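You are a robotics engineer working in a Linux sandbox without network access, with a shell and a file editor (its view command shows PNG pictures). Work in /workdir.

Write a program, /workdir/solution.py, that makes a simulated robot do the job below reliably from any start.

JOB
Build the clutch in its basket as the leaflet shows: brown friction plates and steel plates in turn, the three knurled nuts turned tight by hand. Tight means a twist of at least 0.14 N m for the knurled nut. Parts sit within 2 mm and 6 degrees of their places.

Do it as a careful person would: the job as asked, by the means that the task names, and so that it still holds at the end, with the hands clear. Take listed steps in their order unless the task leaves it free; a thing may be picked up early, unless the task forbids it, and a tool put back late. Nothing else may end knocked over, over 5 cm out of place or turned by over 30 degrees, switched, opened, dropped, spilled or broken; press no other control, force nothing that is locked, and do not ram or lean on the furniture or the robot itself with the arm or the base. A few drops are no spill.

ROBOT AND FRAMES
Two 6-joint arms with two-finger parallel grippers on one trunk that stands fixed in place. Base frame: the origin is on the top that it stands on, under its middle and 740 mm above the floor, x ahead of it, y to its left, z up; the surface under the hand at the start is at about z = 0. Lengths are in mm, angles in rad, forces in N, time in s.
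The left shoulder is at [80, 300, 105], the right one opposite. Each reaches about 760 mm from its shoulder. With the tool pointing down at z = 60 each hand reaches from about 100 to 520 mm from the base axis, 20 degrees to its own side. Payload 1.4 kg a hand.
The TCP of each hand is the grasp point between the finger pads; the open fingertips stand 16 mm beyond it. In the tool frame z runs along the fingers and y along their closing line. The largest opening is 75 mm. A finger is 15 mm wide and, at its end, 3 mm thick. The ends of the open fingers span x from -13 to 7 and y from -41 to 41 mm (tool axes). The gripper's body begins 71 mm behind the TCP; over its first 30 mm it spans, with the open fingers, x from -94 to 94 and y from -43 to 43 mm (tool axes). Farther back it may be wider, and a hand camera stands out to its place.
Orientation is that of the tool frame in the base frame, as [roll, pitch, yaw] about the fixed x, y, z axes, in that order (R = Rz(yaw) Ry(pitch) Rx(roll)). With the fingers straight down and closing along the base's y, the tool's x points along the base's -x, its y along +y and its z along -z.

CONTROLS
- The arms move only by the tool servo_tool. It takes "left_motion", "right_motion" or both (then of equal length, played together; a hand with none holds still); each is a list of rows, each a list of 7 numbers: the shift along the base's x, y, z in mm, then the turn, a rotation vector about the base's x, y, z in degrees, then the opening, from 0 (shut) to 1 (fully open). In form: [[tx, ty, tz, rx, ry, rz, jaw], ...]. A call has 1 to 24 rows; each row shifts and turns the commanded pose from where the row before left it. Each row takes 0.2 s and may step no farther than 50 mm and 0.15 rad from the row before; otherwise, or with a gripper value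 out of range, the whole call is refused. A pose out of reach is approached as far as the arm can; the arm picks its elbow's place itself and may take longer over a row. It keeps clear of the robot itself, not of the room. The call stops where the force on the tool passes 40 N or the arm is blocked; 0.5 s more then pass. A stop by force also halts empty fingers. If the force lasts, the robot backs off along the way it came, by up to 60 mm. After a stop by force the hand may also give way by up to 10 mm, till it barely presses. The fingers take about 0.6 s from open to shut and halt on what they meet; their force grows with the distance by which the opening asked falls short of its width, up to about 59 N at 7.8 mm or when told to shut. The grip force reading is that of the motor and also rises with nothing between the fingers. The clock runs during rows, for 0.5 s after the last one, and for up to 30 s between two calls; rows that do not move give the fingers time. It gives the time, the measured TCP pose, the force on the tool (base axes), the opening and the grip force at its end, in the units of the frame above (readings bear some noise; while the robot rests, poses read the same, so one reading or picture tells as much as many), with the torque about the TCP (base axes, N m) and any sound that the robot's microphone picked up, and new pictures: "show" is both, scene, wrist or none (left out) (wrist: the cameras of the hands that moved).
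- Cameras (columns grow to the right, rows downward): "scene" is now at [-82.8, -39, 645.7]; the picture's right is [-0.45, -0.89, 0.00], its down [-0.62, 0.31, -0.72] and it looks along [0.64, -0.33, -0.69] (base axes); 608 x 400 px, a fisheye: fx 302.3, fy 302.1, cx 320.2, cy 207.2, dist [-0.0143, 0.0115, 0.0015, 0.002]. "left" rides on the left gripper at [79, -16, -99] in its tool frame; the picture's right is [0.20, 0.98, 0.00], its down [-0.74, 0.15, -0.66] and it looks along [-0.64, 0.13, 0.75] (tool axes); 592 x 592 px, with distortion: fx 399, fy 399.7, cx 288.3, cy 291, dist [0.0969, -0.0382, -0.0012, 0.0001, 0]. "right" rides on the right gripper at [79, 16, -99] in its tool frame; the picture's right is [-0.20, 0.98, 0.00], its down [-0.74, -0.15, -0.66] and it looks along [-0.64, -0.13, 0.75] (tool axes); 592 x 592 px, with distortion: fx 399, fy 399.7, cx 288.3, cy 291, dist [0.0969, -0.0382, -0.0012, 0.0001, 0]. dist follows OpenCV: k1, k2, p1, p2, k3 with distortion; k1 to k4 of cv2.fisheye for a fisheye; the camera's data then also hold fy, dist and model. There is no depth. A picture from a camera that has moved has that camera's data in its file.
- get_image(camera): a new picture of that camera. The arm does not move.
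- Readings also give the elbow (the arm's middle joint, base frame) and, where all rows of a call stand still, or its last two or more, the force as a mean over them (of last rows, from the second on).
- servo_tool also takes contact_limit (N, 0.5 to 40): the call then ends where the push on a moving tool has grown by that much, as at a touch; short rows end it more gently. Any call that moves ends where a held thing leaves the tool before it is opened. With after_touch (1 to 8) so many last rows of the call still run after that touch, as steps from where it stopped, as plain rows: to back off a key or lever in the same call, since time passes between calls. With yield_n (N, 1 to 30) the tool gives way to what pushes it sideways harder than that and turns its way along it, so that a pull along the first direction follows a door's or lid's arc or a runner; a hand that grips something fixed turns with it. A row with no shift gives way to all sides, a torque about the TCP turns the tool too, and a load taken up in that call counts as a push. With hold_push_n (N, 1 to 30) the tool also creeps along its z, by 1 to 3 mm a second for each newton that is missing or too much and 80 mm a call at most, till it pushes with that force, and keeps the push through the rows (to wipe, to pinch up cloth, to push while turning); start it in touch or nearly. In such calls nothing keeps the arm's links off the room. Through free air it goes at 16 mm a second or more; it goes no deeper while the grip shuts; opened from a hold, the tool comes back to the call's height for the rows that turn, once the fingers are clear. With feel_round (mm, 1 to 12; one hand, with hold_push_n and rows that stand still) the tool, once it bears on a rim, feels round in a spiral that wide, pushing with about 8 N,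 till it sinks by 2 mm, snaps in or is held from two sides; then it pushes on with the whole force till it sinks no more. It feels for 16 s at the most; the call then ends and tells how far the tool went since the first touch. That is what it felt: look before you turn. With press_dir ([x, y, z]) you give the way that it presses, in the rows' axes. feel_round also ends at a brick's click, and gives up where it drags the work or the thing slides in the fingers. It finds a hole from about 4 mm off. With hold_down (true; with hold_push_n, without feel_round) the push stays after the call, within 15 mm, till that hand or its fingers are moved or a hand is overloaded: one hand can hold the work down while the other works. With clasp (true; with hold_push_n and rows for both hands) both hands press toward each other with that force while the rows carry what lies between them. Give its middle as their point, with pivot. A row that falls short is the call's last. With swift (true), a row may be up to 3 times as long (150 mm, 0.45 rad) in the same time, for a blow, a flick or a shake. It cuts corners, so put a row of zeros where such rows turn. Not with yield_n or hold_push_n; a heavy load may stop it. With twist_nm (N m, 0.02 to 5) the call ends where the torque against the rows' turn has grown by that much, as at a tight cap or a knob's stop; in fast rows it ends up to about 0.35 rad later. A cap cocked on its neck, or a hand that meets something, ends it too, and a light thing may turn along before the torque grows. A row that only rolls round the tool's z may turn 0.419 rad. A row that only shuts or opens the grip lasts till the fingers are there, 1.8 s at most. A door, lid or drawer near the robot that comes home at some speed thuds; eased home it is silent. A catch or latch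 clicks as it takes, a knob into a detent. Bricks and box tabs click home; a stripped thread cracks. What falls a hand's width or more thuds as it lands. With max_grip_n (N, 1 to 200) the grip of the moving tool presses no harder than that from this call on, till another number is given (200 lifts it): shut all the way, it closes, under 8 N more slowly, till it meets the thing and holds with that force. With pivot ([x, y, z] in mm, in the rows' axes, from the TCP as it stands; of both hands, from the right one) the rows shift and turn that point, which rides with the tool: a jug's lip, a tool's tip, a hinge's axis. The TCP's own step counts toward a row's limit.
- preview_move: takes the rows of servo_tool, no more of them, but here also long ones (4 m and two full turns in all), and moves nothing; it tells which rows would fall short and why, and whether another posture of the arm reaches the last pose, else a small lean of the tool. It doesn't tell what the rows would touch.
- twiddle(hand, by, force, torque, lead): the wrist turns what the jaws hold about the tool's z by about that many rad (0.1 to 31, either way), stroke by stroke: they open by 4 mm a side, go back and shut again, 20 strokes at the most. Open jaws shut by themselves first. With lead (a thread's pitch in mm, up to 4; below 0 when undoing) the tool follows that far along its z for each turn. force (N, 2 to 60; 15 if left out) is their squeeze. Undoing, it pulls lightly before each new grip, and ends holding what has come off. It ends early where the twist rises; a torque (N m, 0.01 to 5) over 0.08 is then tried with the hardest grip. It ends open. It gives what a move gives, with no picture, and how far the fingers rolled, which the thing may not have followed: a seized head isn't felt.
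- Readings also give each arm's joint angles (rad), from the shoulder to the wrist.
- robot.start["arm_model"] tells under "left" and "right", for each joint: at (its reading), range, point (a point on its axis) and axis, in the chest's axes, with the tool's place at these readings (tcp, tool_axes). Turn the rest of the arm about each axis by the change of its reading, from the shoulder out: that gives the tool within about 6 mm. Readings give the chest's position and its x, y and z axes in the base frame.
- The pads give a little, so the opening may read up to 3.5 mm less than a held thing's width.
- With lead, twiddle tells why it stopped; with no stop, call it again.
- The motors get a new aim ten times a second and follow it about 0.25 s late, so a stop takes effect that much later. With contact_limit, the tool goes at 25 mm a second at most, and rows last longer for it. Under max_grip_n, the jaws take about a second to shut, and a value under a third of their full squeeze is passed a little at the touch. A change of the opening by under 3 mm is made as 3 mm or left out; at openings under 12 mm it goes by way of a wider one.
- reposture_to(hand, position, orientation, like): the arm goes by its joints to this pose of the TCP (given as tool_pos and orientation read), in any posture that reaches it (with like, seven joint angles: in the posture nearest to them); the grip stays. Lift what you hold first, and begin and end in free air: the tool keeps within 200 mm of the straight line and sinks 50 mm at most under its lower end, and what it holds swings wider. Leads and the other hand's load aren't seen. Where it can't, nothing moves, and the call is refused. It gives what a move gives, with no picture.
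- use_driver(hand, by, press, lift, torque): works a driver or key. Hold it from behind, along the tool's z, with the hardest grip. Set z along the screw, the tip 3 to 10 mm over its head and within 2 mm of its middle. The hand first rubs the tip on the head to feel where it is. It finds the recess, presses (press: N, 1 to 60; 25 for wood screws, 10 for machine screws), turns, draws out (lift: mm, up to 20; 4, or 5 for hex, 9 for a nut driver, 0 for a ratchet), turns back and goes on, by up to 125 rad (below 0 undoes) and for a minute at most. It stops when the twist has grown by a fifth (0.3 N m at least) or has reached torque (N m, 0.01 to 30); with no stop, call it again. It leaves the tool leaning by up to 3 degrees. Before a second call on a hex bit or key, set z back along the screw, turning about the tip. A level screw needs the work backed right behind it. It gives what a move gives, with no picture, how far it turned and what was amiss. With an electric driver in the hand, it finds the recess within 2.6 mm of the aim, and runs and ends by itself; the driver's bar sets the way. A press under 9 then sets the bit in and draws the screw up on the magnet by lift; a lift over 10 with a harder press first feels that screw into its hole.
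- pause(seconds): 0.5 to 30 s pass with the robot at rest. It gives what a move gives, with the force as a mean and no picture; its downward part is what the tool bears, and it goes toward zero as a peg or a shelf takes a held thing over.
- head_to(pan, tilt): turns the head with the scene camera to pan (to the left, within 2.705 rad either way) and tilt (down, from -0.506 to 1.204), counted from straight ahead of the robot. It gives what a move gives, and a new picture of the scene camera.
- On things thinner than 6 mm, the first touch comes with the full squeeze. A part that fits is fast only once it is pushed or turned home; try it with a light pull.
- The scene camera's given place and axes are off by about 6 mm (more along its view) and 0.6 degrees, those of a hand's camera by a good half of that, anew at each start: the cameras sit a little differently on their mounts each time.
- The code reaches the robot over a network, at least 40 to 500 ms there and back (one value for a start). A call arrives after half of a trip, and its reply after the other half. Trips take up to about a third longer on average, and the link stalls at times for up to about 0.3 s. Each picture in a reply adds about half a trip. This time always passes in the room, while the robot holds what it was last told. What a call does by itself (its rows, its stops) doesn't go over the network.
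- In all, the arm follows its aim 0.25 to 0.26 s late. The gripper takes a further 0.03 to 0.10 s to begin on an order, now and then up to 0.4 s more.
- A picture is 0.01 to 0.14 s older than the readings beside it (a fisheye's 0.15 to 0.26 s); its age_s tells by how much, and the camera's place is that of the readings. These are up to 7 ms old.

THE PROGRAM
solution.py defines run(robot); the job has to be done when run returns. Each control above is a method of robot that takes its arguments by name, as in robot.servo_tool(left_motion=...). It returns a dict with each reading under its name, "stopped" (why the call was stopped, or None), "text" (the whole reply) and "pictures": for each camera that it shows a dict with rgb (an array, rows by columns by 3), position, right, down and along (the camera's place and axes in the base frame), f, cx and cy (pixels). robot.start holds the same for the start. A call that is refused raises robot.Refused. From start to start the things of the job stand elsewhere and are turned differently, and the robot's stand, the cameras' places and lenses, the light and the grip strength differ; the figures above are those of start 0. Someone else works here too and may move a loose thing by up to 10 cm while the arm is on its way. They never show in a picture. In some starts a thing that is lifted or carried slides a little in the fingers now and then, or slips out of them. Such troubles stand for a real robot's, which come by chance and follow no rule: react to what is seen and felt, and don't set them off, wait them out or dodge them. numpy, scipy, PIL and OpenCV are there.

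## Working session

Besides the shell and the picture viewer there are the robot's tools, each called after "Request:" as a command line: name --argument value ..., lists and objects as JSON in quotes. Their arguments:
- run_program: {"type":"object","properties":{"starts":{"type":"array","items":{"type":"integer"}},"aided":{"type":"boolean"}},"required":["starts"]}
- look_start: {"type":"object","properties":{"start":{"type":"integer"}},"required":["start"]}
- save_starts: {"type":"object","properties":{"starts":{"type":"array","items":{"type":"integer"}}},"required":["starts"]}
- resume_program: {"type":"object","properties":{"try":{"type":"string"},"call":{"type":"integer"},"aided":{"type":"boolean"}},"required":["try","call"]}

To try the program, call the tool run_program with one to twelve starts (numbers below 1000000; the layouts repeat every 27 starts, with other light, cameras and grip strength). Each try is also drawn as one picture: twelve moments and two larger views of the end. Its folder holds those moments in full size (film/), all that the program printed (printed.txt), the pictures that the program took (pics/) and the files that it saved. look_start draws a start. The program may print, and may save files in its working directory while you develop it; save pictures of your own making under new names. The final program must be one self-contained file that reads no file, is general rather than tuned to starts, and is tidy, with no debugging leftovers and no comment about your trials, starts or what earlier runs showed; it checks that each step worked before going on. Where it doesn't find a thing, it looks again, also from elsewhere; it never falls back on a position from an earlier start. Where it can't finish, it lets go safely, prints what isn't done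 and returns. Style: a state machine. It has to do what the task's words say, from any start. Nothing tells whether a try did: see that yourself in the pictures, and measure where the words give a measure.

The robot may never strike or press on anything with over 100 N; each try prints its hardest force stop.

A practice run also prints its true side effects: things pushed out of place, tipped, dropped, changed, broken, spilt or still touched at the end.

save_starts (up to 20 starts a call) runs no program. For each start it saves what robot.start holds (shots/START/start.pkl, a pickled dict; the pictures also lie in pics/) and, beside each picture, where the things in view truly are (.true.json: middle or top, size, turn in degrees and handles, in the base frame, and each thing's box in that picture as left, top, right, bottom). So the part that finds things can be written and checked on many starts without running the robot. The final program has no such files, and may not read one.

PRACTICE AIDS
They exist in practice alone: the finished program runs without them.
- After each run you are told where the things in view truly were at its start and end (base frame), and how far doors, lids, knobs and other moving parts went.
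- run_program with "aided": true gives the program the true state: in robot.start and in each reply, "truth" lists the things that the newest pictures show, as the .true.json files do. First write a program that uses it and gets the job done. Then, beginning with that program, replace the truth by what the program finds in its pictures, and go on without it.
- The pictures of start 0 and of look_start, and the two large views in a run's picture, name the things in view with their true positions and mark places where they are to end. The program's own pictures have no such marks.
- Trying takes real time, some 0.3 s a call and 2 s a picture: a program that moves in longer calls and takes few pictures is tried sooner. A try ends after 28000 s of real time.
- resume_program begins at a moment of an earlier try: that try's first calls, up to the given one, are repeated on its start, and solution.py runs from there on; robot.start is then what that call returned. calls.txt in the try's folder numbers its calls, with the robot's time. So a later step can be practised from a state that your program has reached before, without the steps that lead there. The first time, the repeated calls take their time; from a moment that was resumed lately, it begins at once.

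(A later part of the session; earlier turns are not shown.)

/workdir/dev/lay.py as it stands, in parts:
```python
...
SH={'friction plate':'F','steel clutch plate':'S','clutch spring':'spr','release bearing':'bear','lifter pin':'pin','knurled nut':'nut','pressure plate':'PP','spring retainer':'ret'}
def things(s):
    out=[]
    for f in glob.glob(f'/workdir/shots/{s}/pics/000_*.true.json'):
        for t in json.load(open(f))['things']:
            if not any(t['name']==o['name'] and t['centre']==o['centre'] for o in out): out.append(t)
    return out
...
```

```bash
cd /workdir; cat src/e_plan.py src/f_find.py
```

```text
# ---------------------------------------------------------------- room to move

FINGER = finger_shape(0)
BODY = box((-94, 10), (-45, 45), (-71, -180))
FLIP = pose(rx(pi))


def camera_body(sign):
    axes = np.array([[-0.2 * sign, 0.98, 0], [-0.74, -0.15 * sign, -0.66], [-0.64, -0.13 * sign, 0.75]])
    return np.vstack([box((-20, 20), (-18, 22), (0, -24)) @ axes + [79, 16 * sign, -99], box((8, 12), (-20, 20), (-90, -150))])


HAND_CORNERS = {sign: [BODY, camera_body(sign)] for sign in (1, -1)}
HAND_FACES = {sign: [faces(c) for c in corners] for sign, corners in HAND_CORNERS.items()}


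def outside(hulls, P):
    """How far each point lies outside the nearest of some convex hulls."""
    return np.min([(planes[:, :3] @ P.T + planes[:, 3:]).max(0) for planes in hulls], axis=0)


def finger_room(P, narrow, wide):
    """How far each point (tool frame) is from the fingers as they go from one opening to another."""
    y = np.abs(P[:, 1]) - narrow / 2
    y = np.where(y < 1.4, y, np.maximum(y - (wide - narrow) / 2, 1.4))
    return outside(FINGER.blocks[:3], np.c_[P[:, 0], y, P[:, 2]])


class Space:
    """Points on all that an arm must keep clear of; they lie close together round the place of work."""

    def __init__(self, solids, work=None):
        clouds = []
        for shape, T in solids:
            centre, radius = shape.size()
            step, pad = (15, 7) if radius > 170 else (7, 1.5)
            P = apply(T, shape.skin(step))
            if work is not None and radius <= 170 and norm(apply(T, centre) - work) < radius + 70:
                fine = apply(T, shape.skin(2))
                fine = fine[(norm(fine - work, axis=1) < 70) & (fine[:, 2] > work[2] - 20)]
                clouds.append(np.c_[fine, np.zeros(len(fine))])
                P = P[norm(P - work, axis=1) > 66]
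            clouds.append(np.c_[P, np.full(len(P), pad)])
        cloud = np.vstack(clouds)
        self.points, self.pads = cloud[cloud[:, 2] > 0.5, :3], cloud[cloud[:, 2] > 0.5, 3]
        self.tree = cKDTree(self.points)
        self.tall = cKDTree(self.points[self.points[:, 2] > 60])

    def near(self, T, centre, radius):
        found = self.tree.query_ball_point(apply(T, centre), radius)
        return apply(inv(T), self.points[found]), self.pads[found]

    def room(self, arm, q, narrow, wide, load=None):
        """The least clearance of the arm at the readings q, with its fingers between two openings."""
        T, joints = arm.tool(q), arm.joints(q)
        spans = np.linspace(0, 1, 8)[:, None]
        links = [a + spans * (b - a) for a, b in zip(joints, joints[1:])]
        column = arm.base() - spans * 100 * UP
        rooms = [apply(T, np.vstack(HAND_CORNERS[arm.sign]))[:, 2].min() - 1,
                 apply(T, box((-5, 7), (-wide / 2 - 2.8, wide / 2 + 2.8), (16,)))[:, 2].min() + 2.5,
                 outside(HAND_FACES[arm.sign], apply(inv(T), np.vstack([column, links[0]]))).min() - 42,
                 self.tall.query(np.vstack(links), distance_upper_bound=120)[0].min() - 50]
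        P, pads = self.near(T, [-20, 0, -20], 105)
        if len(P):
            rooms.append((finger_room(P, narrow, wide) - pads).min())
        P, pads = self.near(T, [0, 0, -120], 150)
        if len(P):
            rooms.append((outside(HAND_FACES[arm.sign], P) - pads).min() - 3)
        if load is not None:
            kind, held = load
            P, pads = self.near(T @ held, [0, 0, 0], kind.radius + 50)
            rooms.append((T @ held)[2, 3] - kind.half - kind.radius * sin(radians(tilt(T @ held))))
            if len(P):
                reach = kind.radius + (6.5 if kind is FRICTION else 0)
                rooms.append((np.maximum(norm(P[:, :2], axis=1) - reach, np.abs(P[:, 2]) - kind.half) - pads).min())
        return min(rooms)

    def route(self, arm, goal, load=None):
        """Joint readings that lead from where the arm is to the goal, clear of everything."""
        def room(q):
            return self.room(arm, q, arm.width if load else min(arm.width, arm.jaw), max(arm.width, 0 if load else arm.jaw), load)

        start = arm.q
        need = min(20, room(start) - 1, room(goal) - 1)
        ways = [[]] + [[raised(arm, start, h), raised(arm, goal, h)] for h in (30, 60, 100, 150)]
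        ways += [[raised(arm, start, h), folded(start[0]), folded(goal[0]), raised(arm, goal, h)] for h in (0, 60, 120)]
        best, best_room = None, -np.inf
        for way in ways:
            least = np.inf
            for q in (q for a, b in zip([start] + way, way + [goal]) for q in arm.between(a, b, 25)):
                least = min(least, room(q))
                if least < min(need, best_room):
                    break
            if least >= need:
                return way + [goal]
            if least > best_room:
                best, best_room = way, least
        if best_room < min(need, 4):
            raise Trouble('the %s arm finds no free way' % arm.hand)
        return best + [goal]


def folded(turn):
    """Joint readings with the hand drawn in, high over the table."""
    return np.array([turn, 0.0, 1.62, 1.35, pi / 2, 0.0])


def raised(arm, q, height):
    """Joint readings with the tool that much higher: straight up, or else by leaning the shoulder back."""
    straight = arm.solve(lifted(arm.tool(q), height))
    if straight is not None:
        return straight
    lever = max(norm(arm.tool(q)[:2, 3] - arm.base()[:2]) - 20, 150)
    return q - np.array([0, height / lever, 0, 0, 0, 0])


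# ---------------------------------------------------------------- grips

@dataclass(eq=False)
class Grip:
    held: np.ndarray            # the part's pose in the tool frame
    width: float                # the opening on the part
    loose: float                # the opening that just frees it
    slant: float                # degrees between the tool and the part's axis
    cost: float

    @property
    def squeeze(self):
        return OPEN if self.loose < self.width else 0.0


def grips(kind):
    """The ways to hold a kind of part: round its waist, or a ring from inside or by its wall."""
    if kind.waist:
        turns = range(0, kind.fold, 10) if kind.fold else [0]
        spots = [(a, 0, 2 * kind.waist[0], 2 * kind.waist[0] + 9, 0) for a in turns]
    elif kind is FRICTION:
        spots = [(a, 0, 69, 61, 0) for a in range(0, 60, 10)] + [(0, y, 19, 28, 3) for y in (-48, 48)]
    else:
        spots = [(0, y, 16, 25, 0) for y in (-43, 43)]
    widest = 50 if kind in PLATES else 90 if kind.either_way else 175
    slants = [s for a in [0, 8, 15, 22, 30, 36, 41, 45, 49, 53, 60, 75, 90, 105, 120, 135, 150, 165] if a <= widest
              for s in {a, -a}]
    found = []
    for slant, (rank, bite), (turn, y, width, loose, cost) in product(slants, enumerate(kind.bites), spots):
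        R = ry(-radians(slant)) @ DOWN
        pad = np.array([0.5 + np.clip(4.2 * sin(radians(slant)), -3, 3), 0, 12.3])
        below = -((np.array([[-5, 0, 16], [7, 0, 16]]) - pad) @ R.T)[:, 2].min()
        height = kind.half - bite + below
        if abs(slant) > 55:
            height, pad = kind.waist[1] + 2 * rank, pad - [0, 0, 1]
        tool = pose(rz(radians(turn))) @ pose(R, np.array([0, y, height]) - R @ pad)
        found.append(Grip(inv(tool), width, loose, slant, cost + 1.5 * rank))
    return found


GRIPS = {kind: grips(kind) for kind in PLATES + SMALL}


def likenesses(kind, T, toward):
    """The poses in which a part looks as it does at T. A round one's begin with the x axis level, or toward a bearing."""
    found = []
    for S in [T, T @ FLIP] if kind.either_way else [T]:
        if kind.either_way and S[2, 2] < -0.5:
            continue
        if not kind.fold:
            level = np.cross(UP, S[:3, 2]) if 8 < tilt(S) < 172 else np.cross(UP, toward)
            local = S[:3, :3].T @ level
            S = S @ pose(rz(np.arctan2(local[1], local[0]) - pi / 2))
        found += [S @ pose(rz(radians(a))) for a in range(0, 360, kind.fold or 15)]
    return found


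@dataclass
class Goal:
    """Where a part is to be let go."""
    T: np.ndarray
    entry: float = 0.0          # how much higher it first meets something
    fall: float = 0.0           # how much higher it may be let go
    cost: float = 0.0
    seat: bool = False          # its place in the clutch, not a spot on the table


@dataclass
class Plan:
    cost: float
    arm: Arm
    grip: Grip
    take: np.ndarray            # the part's pose as it is taken
    goal: Goal
    put: np.ndarray             # the part's pose as it is let go


def posture_cost(arm, q):
    near_limit = np.maximum(0.2 - np.minimum(q - LOWEST, HIGHEST - q), 0)
    return 0.5 * q[5] ** 2 + 2 * (q[4] - pi / 2) ** 2 + 40 * (near_limit ** 2).sum()


def cramped(room):
    return np.inf if room < 0.3 else 0.6 * max(4 - room, 0) ** 2


def best_put(arm, kind, grip, goal, space):
    """The cost and the pose of the best way to let a gripped part go at a goal."""
    options = []
    for T in likenesses(kind, goal.T, goal.T[:3, 3] - arm.base()):
        tool = T @ inv(grip.held)
        q = arm.solve(tool) if tool[2, 2] < -0.45 else None
        if q is not None and arm.solve(lifted(tool, goal.entry + 5)) is not None:
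            options.append((posture_cost(arm, q), T))
    best = np.inf, None
    for cost, T in sorted(options, key=lambda o: o[0])[:10]:
        for fall in np.arange(0, goal.fall + 0.1, 1.5):
            q = arm.solve(lifted(T @ inv(grip.held), fall))
            if cost + 0.5 * fall >= best[0] or q is None:
                break
            room = space.room(arm, q, *sorted((grip.width, grip.loose))) + (1.5 if goal.fall else 0)
            if cost + 0.5 * fall + cramped(room) < best[0]:
                best = cost + 0.5 * fall + cramped(room), lifted(T, fall)
    return best


def make_plan(arm, part, goals, solids, bound=np.inf):
    """The cheapest way for an arm to bring a part to one of the goals, if one is cheaper than bound."""
    kind, here = part.kind, Space(solids, part.p)
    poses = likenesses(kind, part.T, part.p - arm.base())
    own = kind.shape.skin(2)
    options = []
    for grip in GRIPS[kind]:
        least = grip.cost + min(goal.cost + slant_cost(kind, grip, goal) for goal in goals)
        for T in poses if least < bound else []:
            tool = T @ inv(grip.held)
            q = arm.solve(tool, 0.02) if tool[2, 2] < -0.5 and abs(tool[2, 1]) < 0.5 else None
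            if q is not None and all(norm(gap(tool, bad) / [4, 4, 2, .2, .2, .2]) > 1 for bad in part.barred):
                cost = posture_cost(arm, q) + 5 * (1 + tool[2, 2]) + 12 * tool[2, 1] ** 2
                options.append((least + cost, grip.cost + cost, grip, T, q))
    best, puts, spaces = None, {}, {}
    for least, cost, grip, T, q in sorted(options, key=lambda o: o[0]):
        if least >= bound:
            break
        if puts.get(grip, (0,))[0] + cost >= bound:
            continue
        if kind in PLATES and finger_room(apply(grip.held, own), grip.loose, grip.loose).min() < 1.5:
            puts[grip] = np.inf, None, None
            continue
        openings = sorted((grip.width, grip.loose))
        cost += cramped(here.room(arm, q, *openings))
        if cost >= bound or min(here.room(arm, raised(arm, q, h), *openings) for h in (12, 28, HOVER)) < 0.3:
            continue
        if grip not in puts:
            puts[grip] = np.inf, None, None
            for k, goal in enumerate(goals):
                extra = goal.cost + slant_cost(kind, grip, goal)
                if extra < min(puts[grip][0], bound):
                    if k not in spaces:
                        spaces[k] = Space(solids, goal.T[:3, 3])
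                    put_cost, put = best_put(arm, kind, grip, goal, spaces[k])
                    if put_cost + extra < puts[grip][0]:
                        puts[grip] = put_cost + extra, goal, put
        if cost + puts[grip][0] < bound:
            bound = cost + puts[grip][0]
            best = Plan(bound, arm, grip, T, *puts[grip][1:])
    return best


def slant_cost(kind, grip, goal):
    """Parts go into the clutch best with the tool along their axis; a nut has to be turned that way."""
    if not goal.seat:
        return abs(grip.slant) / 40 if tilt(goal.T) < 45 else 0
    if abs(grip.slant) > (16 if kind is NUT else 42):
        return np.inf
    return abs(grip.slant) / (1 if kind is NUT else 10 if kind in (FRICTION, STEEL) else 4)


HOVER = 45.0


# ---------------------------------------------------------------- finding things

RING = Shape(3).circle(51, 0)
AXES = [rz(radians(a)) @ ry(radians(t)) for t, step in ((25, 60), (48, 36), (70, 30), (90, 24), (115, 36))
        for a in range(0, 360, step)]


def on_bench(P, margin=0):
    return np.all((P[..., :2] > BENCH[0] + margin) & (P[..., :2] < BENCH[1] - margin), axis=-1)


def plan_grid(low, high, step, z):
    X, Y = np.meshgrid(np.arange(low[0], high[0], step), np.arange(low[1], high[1], step))
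    return np.dstack([X, Y, 0 * X + z])


def tints(view, table_points=None):
    """Redness, blueness and brightness of each pixel as logarithms, counted from those of the table."""
    if 'tints' not in view.cache:
        g = np.log(cv2.GaussianBlur(view.rgb.astype(np.float32), (0, 0), 0.7 if view.fisheye else 1.2) + 6)
        tint = np.dstack([g[..., 0] - g[..., 1], g[..., 2] - g[..., 1], g[..., 1]])
        if table_points is None:
            table_points = view.ground(plan_grid((4, 4), view.rgb.shape[1::-1], 8, 0)[..., :2].reshape(-1, 2), 0)
            table_points = table_points[on_bench(table_points)]
            table_points = table_points[view.shows(table_points)]
        values = sample(tint, view.project(table_points)) if len(table_points) else tint[::8, ::8].reshape(-1, 3)
        values = values[(values[:, 2] > 3.9) & (np.abs(values[:, :2]).max(1) < 0.45)]
        table = [-0.1, -0.05, 4.8]
        if len(values) > 30:
            greenness = -values[:, 0] - values[:, 1]
            greenest = values[(greenness > np.percentile(greenness, 50)) & (values[:, 0] < np.percentile(values[:, 0], 60))]
            table = np.median(greenest if len(greenest) else values, 0)
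        view.cache['tints'] = tint - np.float32(table)
    return view.cache['tints']


def coloured(tint, colour):
    red, blue, bright = np.moveaxis(tint, -1, 0)
    if colour == 'red':
        return (red > 0.45) & (red + 2 * blue > 0.35)
    if colour == 'yellow':
        return (blue < -0.6) & (red < -0.8 * blue) & (red > 0.1)
    if colour == 'brown':
        return (red > 0.33) & (red > -0.9 * blue) & (red + 2 * blue < 0.35)
    if colour == 'cream':
        return (red > 0.07) & (red < 0.33) & (blue < -0.03) & (blue > -0.45) & (bright > 0.15)
    if colour == 'blue':
        return (blue > 0.25) & (red < -0.2)
    if colour == 'table':
        return (np.abs(red + blue) < 0.13) & (np.abs(red) < 0.11) & (np.abs(bright) < 0.7)
    metal = (red + blue > 0.09) & (blue > -0.04) & (red > 0.02) & (red < 0.3) & (blue < 0.35)
    return metal | (bright < -1.25) if colour == 'metal' else metal & (bright < 0.25)


def find_fixture(view):
    """The fixture's pose in the base frame, from a picture of the scene camera."""
    step, half = 6, 70
    grid = plan_grid((-400, -950), (1050, 950), step, 10)
    uv = view.project(grid)
    ahead = plan_grid((80, -400), (500, 400), 10, 0).reshape(-1, 3)
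    tint = sample(tints(view, ahead[view.framed(view.project(ahead))]), uv)
    picture = np.float32(np.dstack([coloured(tint, 'cream'), coloured(tint, 'blue')]) & view.framed(uv)[..., None])
    guesses = []
    for yaw in radians(np.arange(0, 360, 5)):
        P = plan_grid([-half * step] * 2, [half * step + 1] * 2, step, 0) @ rz(yaw)
        x, y = P[..., 0], np.abs(P[..., 1])
        rack = np.maximum(np.abs(x - 135) - 22, np.abs(y - 240) - 150)
        stand = np.min([norm(P[..., :2] - at, axis=-1) for at in STANDS], axis=0)
        cream = 1.0 * ((rack < 0) | (stand < 24)) - 0.8 * (((rack > 5) & (rack < 30)) | ((stand > 30) & (stand < 42)))
        square = np.maximum(np.abs(x), y)
        blue = 3.0 * (square < 70) - 1.5 * ((square > 80) & (square < 110))
        _, score, _, (i, j) = cv2.minMaxLoc(cv2.matchTemplate(picture, np.float32(np.dstack([cream, blue])), cv2.TM_CCORR))
        guesses.append((score, pose(rz(yaw), grid[j + half, i + half] * [1, 1, 0])))
    fits = [view.fit(KIT, T, spread(15, 6, 0.7, 4), sigmas=(5, 4, 3, 2, 1.5, 1, 0.7))
            for _, T in sorted(guesses, key=lambda g: -g[0])[:2]]
    return max(fits, key=lambda f: f.score)


def find_leaflet(view):
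    guesses = [pose(None, (222, y, 0)) for y in range(-120, 141, 12)]
    fits = [view.fit(LEAFLET, T, spread(15, 1, 0.5, 3), sigmas=(4, 2, 1)) for T in guesses]

    def contrast(fit):
        """Paper inside the outline, something darker outside."""
        heights = np.linspace(0.1, 0.9, 9)
        sides = [np.c_[134 * heights, 0 * heights + y, 265 * heights] for y in (-204, 204, -219, 219)]
        bright = [sample(tints(view), view.project(apply(fit.T, P)))[:, 2] for P in sides]
        return np.clip(np.r_[bright[0] - bright[2], bright[1] - bright[3]], -0.3, 0.3).mean()

    return max(fits, key=lambda f: f.score + 2 * contrast(f))


def agreement(view, shape, T, but=None):
    """How well the picture's edges run along the shape's."""
    P, D = view.edges(shape, T, but)
    if len(P) < 8:
        return 0.0
    uv, n = view.trace(apply(T, P), D @ T[:3, :3].T)
    return (sample(view.grain(), uv) * np.c_[n[:, 0] ** 2 - n[:, 1] ** 2, 2 * n[:, 0] * n[:, 1]]).sum(1).mean()


def share(view, colour, P, but=None):
    """The share of the points P, as far as they show, that have a colour."""
    P = P[view.shows(P, but)]
    return coloured(sample(tints(view), view.project(P)), colour).mean() if len(P) else 0.0


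def hoop(T, radius):
    a = np.linspace(0, 2 * pi, 61)[1:]
    return apply(T, np.c_[radius * cos(a), radius * sin(a), 0 * a])


def ring_places(view, z):
    """Where circles of a plate's size show at about the height z."""
    step = 2.0
    corners = view.ground(plan_grid((0, 0), view.rgb.shape[1::-1], 24, 0)[..., :2].reshape(-1, 2), z)
    corners = corners[on_bench(corners) & (norm(corners - view.eye, axis=1) < (1200 if view.fisheye else 520))]
    if len(corners) < 4:
        return []
    grid = plan_grid(corners.min(0) - 30, corners.max(0) + 30, step, z)
    uv = view.project(grid)
    flat = sample(cv2.GaussianBlur(view.soft, (0, 0), 0.3 if view.fisheye else 1.2), uv)
    gx, gy = cv2.Sobel(flat, -1, 1, 0) / 8, cv2.Sobel(flat, -1, 0, 1) / 8
    xx, yy, xy = (gx * gx).sum(2), (gy * gy).sum(2), (gx * gy).sum(2)
    m = np.sqrt(xx + yy) + 1e-6
    weight = np.float32(view.framed(uv)) / ((m + 6) * m)
    X, Y = np.meshgrid(*[np.arange(-58, 59, step)] * 2)
    r = np.hypot(X, Y) + 1e-6
    band = np.exp(-0.5 * ((r - 51) / 1.6) ** 2)
    kernels = np.float32([X * X - Y * Y, 2 * X * Y] / r ** 2 * band / band.sum())
    match = sum(cv2.filter2D(image * weight, -1, kernel, borderType=cv2.BORDER_CONSTANT)
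                for image, kernel in zip((xx - yy, 2 * xy), kernels))
    peaks = (match == cv2.dilate(match, np.ones((13, 13)))) & (match > 0.1)
    return list(grid[peaks][np.argsort(-match[peaks])][:14])


def plate_at(view, guesses, but=None):
    """The plate whose rim is near one of the guessed poses: its kind and its fit."""
    rim = max((view.fit(RING, T, spread(6, 8, 8, 1), sigmas=(5, 3, 2, 1), but=but) for T in guesses), key=lambda f: f.score)
    if rim.score < 0.3 or rim.count < 25:
        return None, rim
    if share(view, 'brown', hoop(rim.T, 45), but) > 0.25:
        kinds = [FRICTION]
    elif share(view, 'metal', hoop(rim.T, 45), but) > 0.3 or not view.fisheye:
        kinds = [PRESSURE, STEEL] if share(view, 'metal', hoop(rim.T, 30), but) > 0.6 else [STEEL, PRESSURE]
    else:
        return None, rim
    found = []
    for kind in kinds[:1 if view.fisheye else 2]:
        middle = pose(None, (0, 0, 4 if kind is PRESSURE else -kind.half))
        levels = [rim.T, pose(None, rim.T[:3, 3])] + ([rim.T @ pose(None, (0, 0, 6))] if kind is PRESSURE else [])
        poses = [T @ middle @ pose(rz(radians(a))) for T in levels for a in np.arange(0, kind.fold, 6 if kind is PRESSURE else 4)]
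        poses.sort(key=lambda T: -agreement(view, kind.shape, T, but))
        found += [(kind, view.fit(kind.shape, T, spread(5, 8, 6, 5), but=but)) for T in poses[:2]]
        if found[-1][1].score > 0.55:
            break
    return max(found, key=lambda f: f[1].score)


def blobs(view, colour):
    """Patches of a colour, of about a small part's size, that no known thing accounts for: middle pixel and mask."""
    mask = coloured(tints(view), colour)
    v, u = np.nonzero(mask[::2, ::2])
    if not len(u):
        return []
    ground = view.ground(2 * np.c_[u, v], 2)
    free = on_bench(ground) & (norm(ground - view.eye, axis=1) < (1200 if view.fisheye else 480))
    plain = colour in ('grey', 'metal')
    dark = tints(view)[2 * v, 2 * u, 2] < -0.7
    for owner, shape, T in list(view.solids):
        # A small part may lie on the fixture or on a plate; there only a clear colour tells it from them.
        bears = owner is KIT or (isinstance(owner, Part) and owner.kind in PLATES)
        if not bears or (plain and shape not in (STAND, RACK)):
            test = free & ~dark if bears and shape is not BASKET else free
            free[np.flatnonzero(test)[view.behind(shape, T, ground[test], 2.0)]] = False
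    keep = np.zeros(mask[::2, ::2].shape, np.uint8)
    keep[v[free], u[free]] = 1
    mask = np.uint8(mask) & np.kron(keep, np.ones((2, 2), np.uint8))[:mask.shape[0], :mask.shape[1]]
    if not view.fisheye:
        mask = cv2.morphologyEx(cv2.morphologyEx(mask, cv2.MORPH_CLOSE, np.ones((3, 3))), cv2.MORPH_OPEN, np.ones((5, 5)))
    count, labels, stats, middles = cv2.connectedComponentsWithStats(mask)
    found = []
    for k in range(1, count):
        area = stats[k, cv2.CC_STAT_AREA] / view.scale(view.ground(middles[k], 10)) ** 2
        if (110 if plain else 50) < area < 1500:
            found.append((middles[k], labels == k))
    return found


def silhouette(view, kind, T):
    image = np.zeros(view.rgb.shape[:2], np.uint8)
    outline = cv2.convexHull(np.float32(view.project(apply(T, kind.shape.skin(2)))))
    return cv2.fillConvexPoly(image, np.int32(16 * outline), 1, shift=4) > 0


def resting(kind, R, level):
    """The height of the middle of a part that lies on a level with the turn R."""
    return level - (kind.shape.skin(2) @ R[2]).min()


def likeness(view, kind, fit, but=None):
    """The fit's score, cut down where the picture lacks the part's colour."""
    if fit.count < 30:
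        return 0.0
    skin = apply(fit.T, kind.shape.skin(2) * [0.85, 0.85, 0.9])
    return fit.score * min(1.0, share(view, kind.colour, skin, but) / (0.75 if kind.colour in ('red', 'yellow') else 0.5))


def small_part_at(view, kinds, pixel, mask, supports):
    """The small part that a patch shows: its kind and its fit. supports(kind, p) lists what it could stand on."""
    def guess(kind, R, level):
        return pose(R, view.ground(pixel, resting(kind, R, level)))

    def rated(kind, fit):
        outline = silhouette(view, kind, fit.T)
        covered = (outline & mask).sum() / mask.sum()
        fit.score = likeness(view, kind, fit) * min(1.0, 0.35 + covered / 1.3)
        return kind, fit

    reach = int(9 * view.scale(view.ground(pixel, 10))) + 2
    levels = {kind: [h for h in (0, 10, 12, 14, 20, 25, 45, 60, 66)
                     if any(abs(h - s) < 1 + h / 12 for s in supports(kind, guess(kind, np.eye(3), h)[:3, 3]))] or [0]
              for kind in kinds}
    found = [rated(kind, view.search(kind.shape, [guess(kind, R, level)], spread(5, 2, 2, 1), reach))
             for kind in kinds for level in levels[kind] for R in ([np.eye(3)] if kind.either_way else [np.eye(3), rx(pi)])]
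    best = max(found, key=lambda f: f[1].score)
    if best[1].score < 0.56:
        for kind in kinds:
            turns = [R for R in AXES if R[2, 2] > -0.1 or not kind.either_way]
            slid = [view.slide(kind.shape, guess(kind, R, levels[kind][0]), reach) for R in turns]
            for fit in sorted(slid, key=lambda f: -f.score)[:5]:
                kind, fit = rated(kind, view.fit(kind.shape, fit.T, spread(5, 3, 15, 15), sigmas=(4, 3, 2.5, 1.5, 1, 0.7)))
                if fit.score - 0.03 > best[1].score:
                    best = kind, fit
    return best
```

```bash
cd /workdir; cat dev/exp_common.py dev/logproxy.py dev/calls.py dev/lay.py dev/sheet.py dev/exp2.py; ls runs; ls shots/0 shots/0/pics; cat shots/0/pics/000_scene.true.json | head -c 2500
```

```text
class Lab:
    def __init__(s, robot):
        s.robot = robot = Proxy(robot); s.parts = {}; s.k = 0
        b = [t for t in robot.start['truth'] if 'basket' in t['name']][0]
        s.stand = inv(pose(rz(radians(b['yaw'] + 90)), b['centre'][:2] + [0]))
        s.arm = arm = Arm(robot, 'right'); arm.stand = s.stand
        v = View(robot.start['pictures']['right'])
        f = v.search(finger_shape(arm.width), [arm.reading], spread(7, 7, .35, .35), 30)
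        arm.mount = inv(f.T) @ v.T; print('mount', f.score, arm.mount[:3, 3])
    def put(s, v):
        tool = s.arm.tool(); v.T = tool @ s.arm.mount
        v.solids = [(s.arm, finger_shape(s.arm.width), tool)] + [(KIT, a, b) for a, b in FIXTURE] + [(k, p[0].shape, p[1]) for k, p in s.parts.items()]
        if s.held: v.solids.append(('held', s.held[0].shape, tool @ s.held[1]))
    held = None
    def look(s):
        arm = s.arm; v = View(arm.play([arm.q], show='wrist')['pictures']['right']); s.put(v)
        for rep in range(2):
            J = arm.sensitivity(); S = J @ arm.cov @ J.T
            c = v.ground([296, 200], 20); A = np.c_[np.eye(3), -np.cross(np.eye(3), c).T * -1]
            A = np.c_[np.eye(3), np.cross(np.eye(3), c).T]
            px = np.sqrt(np.trace(A @ S @ A.T)) * v.scale(c)
            if not arm.calibrated:
                rng = np.random.default_rng(0)
                slid = sorted((v.slide(BASKET, nudge(pose(), d), 90, KIT) for d in rng.multivariate_normal(np.zeros(6), S, 16)), key=lambda f: -f.score)
                f = max((v.fit(KIT, g.T, S, pose(), (6, 4, 4, 2.5, 1.5, 1, .7), KIT) for g in slid[:4]), key=lambda f: f.score)
            else:
                T = v.slide(KIT, pose(), int(2.5 * px), KIT).T if px > 6 else pose()
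                f = v.fit(KIT, T, S, pose(), but=KIT)
            d = gap(pose(), f.T)
            print('   #%d kit px %.1f score %.2f n %d shift %s' % (s.robot.n, px, f.score, f.count, A @ d))
            if f.score > .35 and f.count > 60:
                if px > 6 and rep == 0:
                    cov = arm.cov; arm.learn(J, f); arm.cov = cov * .1 if not arm.calibrated else arm.cov; arm.calibrated = True; s.put(v); continue
                arm.learn(J, f); s.put(v)
            break
        return v
    def go(s, T, settle=True):
        q = s.arm.solve(T); assert q is not None, 'unreachable'
        r = s.arm.follow([q])
        if r['stopped']: print('STOP', r['stopped'])
        if settle: s.arm.settle(T, 1.5)
    def save(s, img):
        s.k += 1; cv2.imwrite('v%02d.png' % s.k, img[::-1, ::-1, ::-1])
    def find(s, kind, p, cov=None, v=None, reach=40, but=None):
        v = v or s.look()
        g = [pose(rz(radians(a)), p) for a in (np.arange(0, kind.fold, 6) if kind.fold else [0])]
        f = v.search(kind.shape, g, spread(8, 3, 4, 6) if cov is None else cov, reach, but=but)
        print('   %s score %.2f n %d at %s tilt %.1f yaw %.1f' % (kind.name, f.score, f.count, f.T[:3, 3], tilt(f.T), np.degrees(np.arctan2(f.T[1, 0], f.T[0, 0]))))
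        s.save(draw(v, kind.shape, f.T, but=but)); return f.T
    def inhand(s, v=None):
        v = v or s.look(); kind, H = s.held; tool = s.arm.tool()
        f = v.fit(kind.shape, tool @ H, spread(2, 2, 3, 3), sigmas=(6, 4, 2.5, 1.5, 1, .7), but='held'); N = inv(tool) @ f.T
        d = gap(H, N); print('   in hand score %.2f n %d change %s deg %s width %.1f' % (f.score, f.count, d[:3], np.degrees(d[3:]), s.arm.width))
        s.held = kind, N; s.save(draw(v, kind.shape, f.T, but='held')); return f
    def report(s, goal, tag=''):
        d = gap(goal, s.arm.tool()); print('   #%d %s off %s deg %s force %s' % (s.robot.n, tag, d[:3], np.degrees(d[3:]), s.arm.force))
    def begin(s):
        arm = s.arm
        s.go(arm.facing([0, -120, 135], 0), False)
        s.go(arm.facing([-10, -10, 150], 0), False); s.look()
        s.go(arm.facing([-10, -10, 135], 0, 70), False); s.look()
        s.go(arm.facing([-10, -10, 135], 0, -70), False); s.look()
        s.go(arm.facing([20, 120, 130], 20, 0), False); s.look()
        print(arm.errors[:3], np.degrees(arm.errors[6:15]))

# ======== dev only
import pickle as _pk, time as _tm, os as _os
class Proxy:
    def __init__(s, robot):
        s._r = robot; s.start = robot.start; s.Refused = robot.Refused; s.n = 0; s._f = open('calls.pkl', 'wb'); s.last = robot.start
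        _pk.dump(('start', {}, robot.start), s._f)
    def __getattr__(s, name):
        f = getattr(s._r, name)
        def call(**kw):
            s.n += 1
            try: r = f(**kw)
            except s._r.Refused as e:
                _pk.dump((name, kw, str(e)), s._f); s._f.flush(); raise
            q = dict(r)
            if q.get('pictures'): q['pictures'] = {k: {**v, 'rgb': cv2.imencode('.png', v['rgb'])[1]} for k, v in q['pictures'].items()}
            _pk.dump((name, kw, q), s._f); s._f.flush(); s.last = r
            return r
        return call
np.set_printoptions(precision=2, suppress=True, linewidth=170)
def draw(view, shape, T, img=None, scale=2, col=(0, 255, 0), but=None):
    if img is None: img = cv2.resize(view.rgb, None, fx=scale, fy=scale, interpolation=cv2.INTER_CUBIC)
    P, _ = view.edges(shape, T, but)
    if len(P):
        for u in (view.project(apply(T, P)) + .5) * scale - .5: cv2.circle(img, (int(u[0] * 16), int(u[1] * 16)), 12, col, -1, cv2.LINE_AA, 4)
    return img
import pickle,cv2,numpy as np
def load(d):
    out=[];f=open(f'/workdir/runs/{d}/calls.pkl','rb')
    while True:
        try: n,kw,r=pickle.load(f)
        except Exception: return out
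        if isinstance(r,dict):
            for v in (r.get('pictures') or {}).values():
                if v['rgb'].ndim<3: v['rgb']=cv2.imdecode(v['rgb'],1)
        out.append((n,kw,r))
import json,glob,numpy as np,sys
SH={'friction plate':'F','steel clutch plate':'S','clutch spring':'spr','release bearing':'bear','lifter pin':'pin','knurled nut':'nut','pressure plate':'PP','spring retainer':'ret'}
def things(s):
    out=[]
    for f in glob.glob(f'/workdir/shots/{s}/pics/000_*.true.json'):
        for t in json.load(open(f))['things']:
            if not any(t['name']==o['name'] and t['centre']==o['centre'] for o in out): out.append(t)
    return out
if __name__=='__main__':
  for s in range(27):
    T=things(s);b=([t for t in T if 'basket' in t['name']]+[dict(centre=[417,-219] if s in(4,5,7,10,14,15,16,19,24) else [290,-999],yaw=-45 if s in(4,5,7,10,14,15,16,19,24) else -90)])[0];a=np.radians(b['yaw']+90);R=np.array([[np.cos(a),np.sin(a)],[-np.sin(a),np.cos(a)]])
    k=lambda t:R@(np.array(t['centre'][:2])-b['centre'][:2])
    o=[]
    for t in T:
        n=SH.get(t['name'],t['name'][:7]);c=t['centre'];r=np.hypot(c[0]-60,c[1]+300);l=np.hypot(c[0]-60,c[1]-300)
        if n=='leaflet': o.insert(0,'L(%d,%d,%d)'%(*k(t),t['yaw']-b['yaw']));continue
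        if n not in SH.values(): continue
        if t['tilt']>6 or (r>590 and n not in('ret',)) or r<150: o.append('%s(%d,%d,%d t%d r%d l%d)'%(n,*k(t),c[2],t['tilt'],r,l))
    print(s,b['centre'][:2],len(T),' '.join(o))
import numpy as np,cv2
def sheet(ims,cols,out='/tmp/a.png',scale=1,labels=None):
    ims=[cv2.resize(np.ascontiguousarray(i),None,fx=scale,fy=scale,interpolation=cv2.INTER_CUBIC if scale>1 else cv2.INTER_AREA) for i in ims]
    h=max(i.shape[0] for i in ims);w=max(i.shape[1] for i in ims)
    W=np.zeros((h*((len(ims)+cols-1)//cols),w*cols,3),np.uint8)
    for k,i in enumerate(ims):
        if i.ndim==2:i=np.dstack([i]*3)
        i=i.copy()
        if labels: cv2.putText(i,str(labels[k]),(3,14),0,0.45,(0,0,0),3);cv2.putText(i,str(labels[k]),(3,14),0,0.45,(255,255,0),1)
        W[(k//cols)*h:(k//cols)*h+i.shape[0],(k%cols)*w:(k%cols)*w+i.shape[1]]=i
    cv2.imwrite(out,W[:,:,::-1])
def run(robot):
    robot=Proxy(robot);arm=Arm(robot,'right');rng=np.random.default_rng(1)
    aim=[arm.reading.copy()]
    def rows(Ts):
        out=[]
        for T in Ts:
            d=gap(aim[0],T);aim[0]=T;out.append([*map(float,np.r_[d[:3],np.degrees(d[3:])]),1])
        arm.read(robot.servo_tool(right_motion=out))
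    def line(T,step):
        d=gap(aim[0],T);n=int(max(norm(d[:3])/step,norm(d[3:])/.12))+1
        return [nudge(aim[0],d*(k+1)/n) for k in range(n)]
    def err(G): d=gap(G,arm.reading);return np.r_[d[:3],np.degrees(d[3:])]
    res={}
    for k in range(20):
        G=arm.facing(np.array([270,-330,110])+rng.normal(size=3)*[15,15,5],0,rng.normal()*15)
        mode='ABCD'[k%4];q=arm.angles(G)
        rows(line(lifted(G,35),35));L=line(lifted(G,4),12)+[lifted(G,2),G]
        if mode=='B': L+=[arm.chain(q+a*1e-3*np.array([1,1,-1.5,1.5,1.5,1.5]))[1] for a in(8,-6,4,-2,0)]
        if mode=='C': L+=[G]*5
        if mode=='D': L+=[arm.chain(q+a*1e-3*np.array([1,1,-1.5,1.5,1.5,1.5]))[1] for a in(6,6,-3,-3,0)]
        rows(L);E=[err(G)]
        for i in range(3):
            rows([nudge(aim[0],.7*gap(arm.reading,G))]*(1 if mode in 'AB' else 3));E.append(err(G))
        res.setdefault(mode,[]).append(E)
    for m,E in res.items():
        E=np.array(E);print(m,'mean0',E[:,0].mean(0),'sd0',E[:,0].std(0),'rms xyz',np.sqrt((E[:,:,:3]**2).sum(2).mean(0)),'deg',np.sqrt((E[:,:,3:]**2).sum(2).mean(0)))
002_start1
004_start1
005_start1
006_start1
007_start1
007_start28
007_start55
008_start9
009_start1
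010_start1
010_start28
010_start55
010_start9
011_start24
011_start7
shots/0:
pics
start.pkl

shots/0/pics:
000_left.json
000_left.png
000_left.true.json
000_right.json
000_right.png
000_right.true.json
000_scene.json
000_scene.png
000_scene.true.json
{"time_s": 0.0, "things": [{"name": "friction plate", "centre": [75.0, -126.0, 2.0], "size": [115.0, 107.0, 3.0], "yaw": -98.0, "tilt": 0, "foot_top_z": [0.0, 3.0], "box": [290, 348, 346, 398]}, {"name": "steel clutch plate", "centre": [180.0, -505.0, 13.0], "size": [102.0, 102.0, 2.0], "yaw": -86.0, "tilt": 0, "foot_top_z": [12.0, 14.0], "box": [410, 250, 448, 284]}, {"name": "friction plate", "centre": [180.0, -365.0, 14.0], "size": [115.0, 107.0, 3.0], "yaw": -96.0, "tilt": 0, "foot_top_z": [12.0, 15.0], "box": [364, 273, 377, 302]}, {"name": "steel clutch plate", "centre": [320.0, -35.0, 13.0], "size": [102.0, 102.0, 2.0], "yaw": -78.0, "tilt": 0, "foot_top_z": [12.0, 14.0], "box": [217, 277, 260, 316]}, {"name": "friction plate", "centre": [180.0, 105.0, 14.0], "size": [115.0, 107.0, 3.0], "yaw": -102.0, "tilt": 0, "foot_top_z": [12.0, 15.0], "box": [170, 339, 231, 396]}, {"name": "steel clutch plate", "centre": [320.0, -365.0, 13.0], "size": [102.0, 102.0, 2.0], "yaw": -70.0, "tilt": 0, "foot_top_z": [12.0, 14.0], "box": [339, 234, 375, 266]}, {"name": "friction plate", "centre": [323.0, 103.0, 14.0], "size": [115.0, 107.0, 3.0], "yaw": -104.0, "tilt": 0, "foot_top_z": [12.0, 15.0], "box": [162, 290, 212, 339]}, {"name": "pressure plate", "centre": [338.0, -468.0, 20.0], "size": [102.0, 102.0, 20.0], "yaw": -152.0, "tilt": 12, "foot_top_z": [-4.0, 44.0]}, {"name": "release bearing", "centre": [401.0, -183.0, 5.0], "size": [26.0, 26.0, 10.0], "yaw": -53.0, "tilt": 0, "foot_top_z": [0.0, 10.0], "box": [278, 248, 287, 259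]}, {"name": "clutch spring", "centre": [406.0, -136.0, 14.0], "size": [17.0, 17.0, 28.0], "yaw": 3.0, "tilt": 0, "foot_top_z": [0.0, 28.0], "box": [261, 251, 269, 263]}, {"name": "clutch spring", "centre": [119.0, 15.0, 14.0], "size": [17.0, 17.0, 28.0], "yaw": 69.0, "tilt": 0, "foot_top_z": [0.0, 28.0], "box": [243, 373, 254, 384]}, {"name": "clutch spring", "centre": [458.0, -202.0, 14.0], "size": [17.0, 17.0, 28.0], "yaw": -147.0, "tilt": 0, "foot_top_z": [0.0, 28.0], "box": [277, 229, 284, 241]}, {"name": "knurled nut", "centre": [459.0, -260.0, 7.0], "size": [20.0, 20.0, 14.0], "yaw": 174.0, "tilt": 0, "foot_top_z": [0.0, 14.0]}, {"name": "knurled nut", "centre": [382.0, -263.0, 7.0], "size": [20.0, 20.0, 14.0], "yaw": -65.0, "tilt": 0, "foot_top_z": [0.0, 14.0]}, {"name": "clutch basket", "centre": [290.0, -200.0, 55.0], "size": [127.0, 127.0, 95.0], "yaw": -90.0, "tilt": 0, "foot_top_z": [7.0, 102.0], "box": [279, 251, 332, 302]
```

View /workdir/start0/pics/000_scene.png

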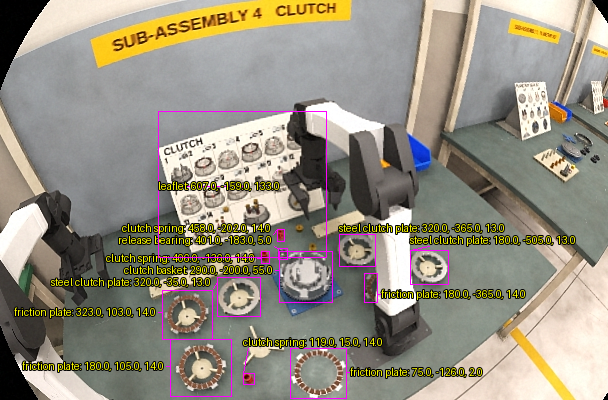

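View /workdir/start0/pics/000_right.png

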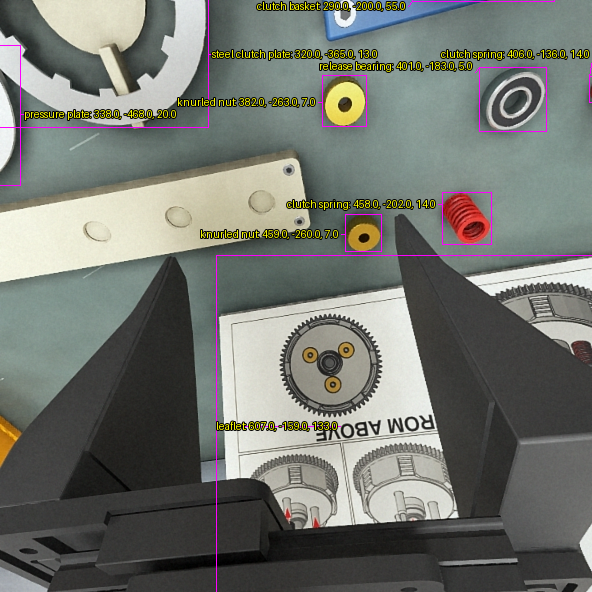

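```bash
cd /workdir; python dev/lay.py; python - <<'E'
import sys; sys.path.insert(0,'dev')
from lay import *
for s in (0,1,2):
    T=things(s); print(s,[(SH.get(t['name'],t['name'][:7]),*map(int,t['centre']),t['tilt']) for t in T])
E
cat runs/009_start1/printed.txt | head -70
```

```text
0 [290.0, -200.0] 16 L(317,41,0) F(-110,-165,14 t0 r136 l675) PP(48,-268,20 t12 r324 l816)
1 [290.0, -100.0] 16 F(-110,-165,14 t0 r125 l577) PP(30,-381,17 t8 r316 l823) bear(39,-107,13 t51 r284 l573) spr(251,378,14 t0 r751 l481) spr(-110,421,14 t0 r632 l121)
2 [290, -999] 16 F(-110,734,14 t0 r125 l577) PP(-69,573,22 t8 r204 l743) spr(253,1207,14 t0 r700 l491) spr(208,1217,14 t0 r678 l445)
3 [290.0, -100.0] 16 L(314,20,0) F(-110,-165,14 t0 r125 l577) spr(213,326,14 t0 r687 l449) spr(124,424,14 t0 r717 l354) spr(283,289,14 t0 r708 l524)
4 [417.0, -219.0] 16 L(323,30,1) PP(-12,-314,23 t2 r590 l942) bear(-88,-164,14 t31 r422 l810)
5 [417, -219] 16 PP(-60,-283,20 t12 r539 l919) pin(-14,-387,10 t0 r653 l1015) nut(196,-230,7 t0 r661 l853)
6 [290, -999] 16 PP(-30,323,17 t8 r425 l996)
7 [417, -219] 13 L(322,-19,0) PP(11,-366,18 t9 r646 l991) bear(-96,-430,5 t0 r660 l1071) spr(245,441,14 t0 r607 l220)
8 [290.0, -100.0] 16 F(-110,-165,14 t0 r125 l577) bear(191,-258,5 t180 r424 l781) spr(145,429,14 t0 r732 l376) spr(232,262,14 t0 r653 l482) nut(48,-146,12 t38 r283 l612) nut(103,-195,9 t39 r333 l681)
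9 [290.0, -100.0] 16 F(-110,-165,14 t0 r125 l577) PP(-18,-246,19 t11 r216 l679) spr(79,478,14 t0 r745 l318) spr(251,258,14 t0 r664 l501) spr(267,430,14 t0 r802 l497) nut(100,-176,10 t90 r330 l663)
10 [417.0, -219.0] 14 L(321,20,0)
11 [290, -999] 16 F(-110,734,14 t0 r125 l577) pin(94,550,7 t90 r356 l816) spr(229,1226,14 t0 r698 l464) spr(-17,1313,14 t0 r649 l213)
12 [290.0, -100.0] 16 F(-109,-168,26 t27 r125 l580) PP(-31,-229,19 t10 r201 l659) spr(245,373,14 t0 r744 l475) spr(173,450,14 t0 r764 l406) nut(114,-81,9 t41 r364 l591) nut(43,-138,12 t73 r279 l603)
13 [290, -999] 16 F(-110,684,14 t0 r120 l626) PP(23,585,22 t7 r277 l757) spr(194,1123,14 t0 r599 l459)
14 [417.0, -219.0] 16 L(318,9,-2) PP(-48,-325,19 t11 r582 l958) pin(185,-297,10 t0 r699 l919) nut(218,-251,7 t0 r691 l876)
15 [417, -219] 16 bear(-13,-202,13 t54 r496 l832) nut(188,-132,7 t0 r596 l755) nut(230,-231,7 t0 r688 l859)
16 [417, -219] 14 L(313,22,1) PP(-41,-336,23 t1 r595 l968) bear(-144,-257,13 t52 r481 l914)
17 [290.0, -100.0] 16 L(312,8,0) F(-110,-165,14 t0 r125 l577) PP(-8,-246,21 t13 r226 l683) spr(-6,437,14 t0 r675 l227) spr(204,283,14 t0 r649 l449)
18 [290, -999] 16 F(-110,684,14 t0 r120 l626) spr(170,1274,14 t0 r700 l400)
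19 [417.0, -219.0] 16 PP(70,-372,16 t7 r683 l993) pin(174,-359,7 t90 r736 l981) nut(146,-224,19 t0 r619 l844) nut(221,-260,7 t0 r700 l886)
20 [290.0, -150.0] 16 F(-110,-165,14 t0 r120 l626) spr(67,443,14 t0 r663 l297) nut(71,-122,10 t49 r302 l646)
21 [290.0, -100.0] 16 F(-110,-165,14 t0 r125 l577) spr(28,436,14 t0 r686 l260)
22 [290.0, -200.0] 16 L(316,-22,-1) F(-110,-165,14 t0 r136 l675) spr(37,447,14 t0 r608 l272) spr(97,410,14 t0 r605 l339)
23 [290.0, -100.0] 16 F(-110,-165,14 t0 r125 l577) PP(-5,-276,19 t10 r237 l712) bear(15,-180,14 t34 r245 l629) spr(175,451,14 t0 r766 l408) spr(257,359,14 t0 r741 l488)
24 [417.0, -219.0] 13 L(317,33,0) PP(-50,-378,17 t9 r629 l1011)
25 [290.0, -100.0] 16 L(313,56,-2) F(-110,-165,14 t0 r125 l577) spr(204,399,14 t0 r739 l434) spr(-79,414,14 t0 r632 l151)
26 [290, -999] 16 F(-110,634,14 t0 r136 l675) spr(225,1142,14 t0 r635 l481)
0 [('F', 75, -126, 2, 0), ('S', 180, -505, 13, 0), ('F', 180, -365, 14, 0), ('S', 320, -35, 13, 0), ('F', 180, 105, 14, 0), ('S', 320, -365, 13, 0), ('F', 323, 103, 14, 0), ('PP', 338, -468, 20, 12), ('bear', 401, -183, 5, 0), ('spr', 406, -136, 14, 0), ('spr', 119, 15, 14, 0), ('spr', 458, -202, 14, 0), ('nut', 459, -260, 7, 0), ('nut', 382, -263, 7, 0), ('clutch ', 290, -200, 55, 0), ('leaflet', 607, -159, 133, 0)]
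1 [('F', 180, 65, 14, 0), ('S', 180, -405, 13, 0), ('F', 180, -265, 14, 0), ('S', 320, 65, 13, 0), ('F', 180, 205, 14, 0), ('S', 320, -265, 13, 0), ('F', 320, 205, 14, 0), ('PP', 320, -481, 17, 8), ('bear', 329, -207, 13, 51), ('spr', 408, -48, 14, 0), ('spr', 541, 278, 14, 0), ('spr', 180, 321, 14, 0), ('nut', 433, -170, 7, 0), ('nut', 432, -287, 19, 0), ('nut', 481, -345, 7, 0), ('clutch ', 290, -100, 55, 0)]
2 [('F', 180, 65, 14, 0), ('S', 180, -405, 13, 0), ('F', 180, -265, 14, 0), ('S', 320, 65, 13, 0), ('F', 180, 205, 14, 0), ('S', 320, -265, 13, 0), ('F', 320, 205, 14, 0), ('PP', 221, -426, 22, 8), ('bear', 449, -45, 5, 0), ('spr', 543, 208, 14, 0), ('ret', 425, 115, 22, 0), ('spr', 498, 218, 14, 0), ('ret', 425, 65, 22, 0), ('spr', 422, -110, 14, 0), ('ret', 425, 15, 22, 0), ('nut', 463, -142, 7, 0)]
mount 0.7244187405138663 [ 74.65  17.   -94.73]
   #3 kit px 63.2 score 0.53 n 2398 shift [ -4.49 -14.72  -3.71]
   #3 kit px 20.1 score 0.53 n 2397 shift [-0.27  0.23 -0.04]
   #5 kit px 3.4 score 0.53 n 2697 shift [1.13 0.38 0.34]
   #7 kit px 3.3 score 0.53 n 2231 shift [-0.92  0.97 -0.16]
   #9 kit px 3.4 score 0.55 n 723 shift [1.44 1.24 2.49]
[-11.38  -0.49  -4.14] [ 0.85 -0.47 -0.76 -2.78  0.68  1.45  0.07  0.02  0.03]
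friction plate True
   #12 kit px 5.2 score 0.53 n 626 shift [0.57 0.36 2.11]
   friction plate score 0.67 n 656 at [-109.97  164.93   13.94] tilt 0.3 yaw 0.1
   #22 over off [1.02 0.55 0.72] deg [-0.07 -0.26  0.18] force [2.3 5.7 1.2]
   #23 down off [-1.16  0.19  2.02] deg [0.05 0.08 0.3 ] force [-0.8 -3.8 -0.4]
   #28 settled off [ 0.07 -0.88 -0.95] deg [-0.02  0.15 -0.09] force [ 0.6 -0.1 -0.9]
   width 69.1 0.1 None

   #31 kit px 4.2 score 0.47 n 619 shift [-0.02  0.29  1.12]
   in hand score 0.67 n 548 change [-1.49 -0.39 -1.06] deg [-0.35 -0.03  0.12] width 69.1
   #36 kit px 2.9 score 0.55 n 1581 shift [-0.43  0.4   0.11]
   in hand score 0.63 n 548 change [ 0.06 -0.01  0.15] deg [-0.06  0.05  0.02] width 69.1
   #40 h12 off [0.16 0.17 0.16] deg [-0.    0.09  0.04] force [-2.3 -0.7 -0.8]
   #41 kit px 2.7 score 0.53 n 1472 shift [ 1.51 -0.21 -0.32]
   in hand score 0.64 n 507 change [0.05 0.01 0.1 ] deg [-0.06  0.02  0.02] width 69.4
   #47 h3 off [-0.28  0.13  0.6 ] deg [-0.05 -0.03 -0.28] force [-0.4 -0.8 -0.7]
   #48 kit px 2.4 score 0.54 n 1406 shift [0.28 0.62 0.11]
   in hand score 0.66 n 490 change [0.07 0.02 0.14] deg [-0.07 -0.    0.01] width 69.4
   #54 release off [-0.86  0.22  0.25] deg [-0.01  0.03 -0.1 ] force [-0.8 -1.5  2.4]
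.2
right_joint angles: [0.726, 0.344, 0.0, 1.635, 1.236, 1.56, -0.344]
right_elbow: [141.1, -228.3, 353.9]
right joints allow a turn about the tool's z of: [2.443, -1.745]
chest position: [0.1, 0.1, 104.9]
chest axes: [[1.0, 0.0, 0.0], [0.0, 1.0, 0.0], [0.0, 0.0, 1.0]]
head pan, tilt: [0.162, 0.983]
   #60 kit px 2.7 score 0.52 n 2147 shift [-0.14 -0.74  0.05]
   friction plate score 0.59 n 399 at [ 0.03 -1.18 37.9 ] tilt 0.2 yaw 0.2
steel plate True
   #64 kit px 4.6 score 0.53 n 496 shift [ 1.4   0.83 -0.82]
   steel plate score 0.71 n 456 at [  29.8  -164.91   13.71] tilt 0.3 yaw 20.1
   #72 over off [-0.6  -0.2  -0.83] deg [-0.19  0.31 -0.1 ] force [ 0.5  0.  -0.6]
   #73 down off [ 0.37 -0.3   2.66] deg [-0.07 -0.19  0.17] force [1.3 0.2 4.1]
   #78 settled off [0.49 0.34 2.52] deg [-0.07 -0.21  0.05] force [ 2.8  0.  12. ]
   width 74.6 0.2 None

   #81 kit px 4.6 score 0.59 n 401 shift [ 0.61 -0.62  0.21]
   in hand score 0.23 n 428 change [-0.91  4.94  3.81] deg [ 3.27  4.05 -3.7 ] width 74.9
   #85 kit px 2.7 score 0.52 n 1580 shift [ 0.16  0.16 -0.09]
   in hand score 0.13 n 417 change [-1.69  1.68 -0.89] deg [ 0.13 -4.9   0.58] width 74.9
   #91 h12 off [0.61 1.06 1.67] deg [ 0.04 -0.25  0.04] force [4.7 3.1 1.2]
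   #92 kit px 2.6 score 0.50 n 1457 shift [-0.41  0.72  0.19]
   in hand score 0.19 n 408 change [-0.3   1.    1.53] deg [1.05 8.92 6.11] width 74.9
   #98 h3 off [ 0.62  0.89 -0.8 ] deg [ 0.24 -0.14  0.04] force [1.1 1.9 0.5]
   #99 kit px 2.6 score 0.49 n 1456 shift [ 1.27  0.3  -0.23]
   in hand score 0.21 n 396 change [-0.18 -0.44 -3.8 ] deg [-0.28  2.47 -2.57] width 74.9
   #100 release off [-0.14 -0.   -0.1 ] deg [0.22 0.07 0.14] force [6.  3.5 1.8]
.0
right_joint angles: [0.611, 0.157, 0.0, 1.848, 1.011, 1.466, 0.077]
right_elbow: [110.2, -265.0, 366.1]
right joints allow a turn about the tool's z of: [2.094, -2.269]
chest position: [0.1, 0.1, 104.9]
chest axes: [[1.0, 0.0, 0.0], [0.0, 1.0, 0.0], [0.0, 0.0, 1.0]]
head pan, tilt: [0.162, 0.983]
   #105 kit px 2.5 score 0.52 n 2153 shift [-0.83 -0.56  0.2 ]
   steel plate score 0.52 n 147 at [ 1.16 -0.56 35.54] tilt 0.2 yaw -0.7
friction plate False
   #113 kit px 3.8 score 0.51 n 831 shift [-0.13  0.33 -0.02]
   friction plate score 0.66 n 657 at [-110.13 -164.91   14.44] tilt 0.5 yaw 54.1
   #126 over off [ 5.09 45.57 42.41] deg [ 0.09 -1.38 21.32] force [2.6 2.1 4.6]
   #127 down off [ 5.09 45.57 54.41] deg [ 0.09 -1.38 21.32] force [2.2 1.8 4.7]
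   #132 settled off [ 5.09 45.57 54.41] deg [ 0.09 -1.38 21.32] force [3.3 0.9 5. ]
   width 0.0 41.3 None
```

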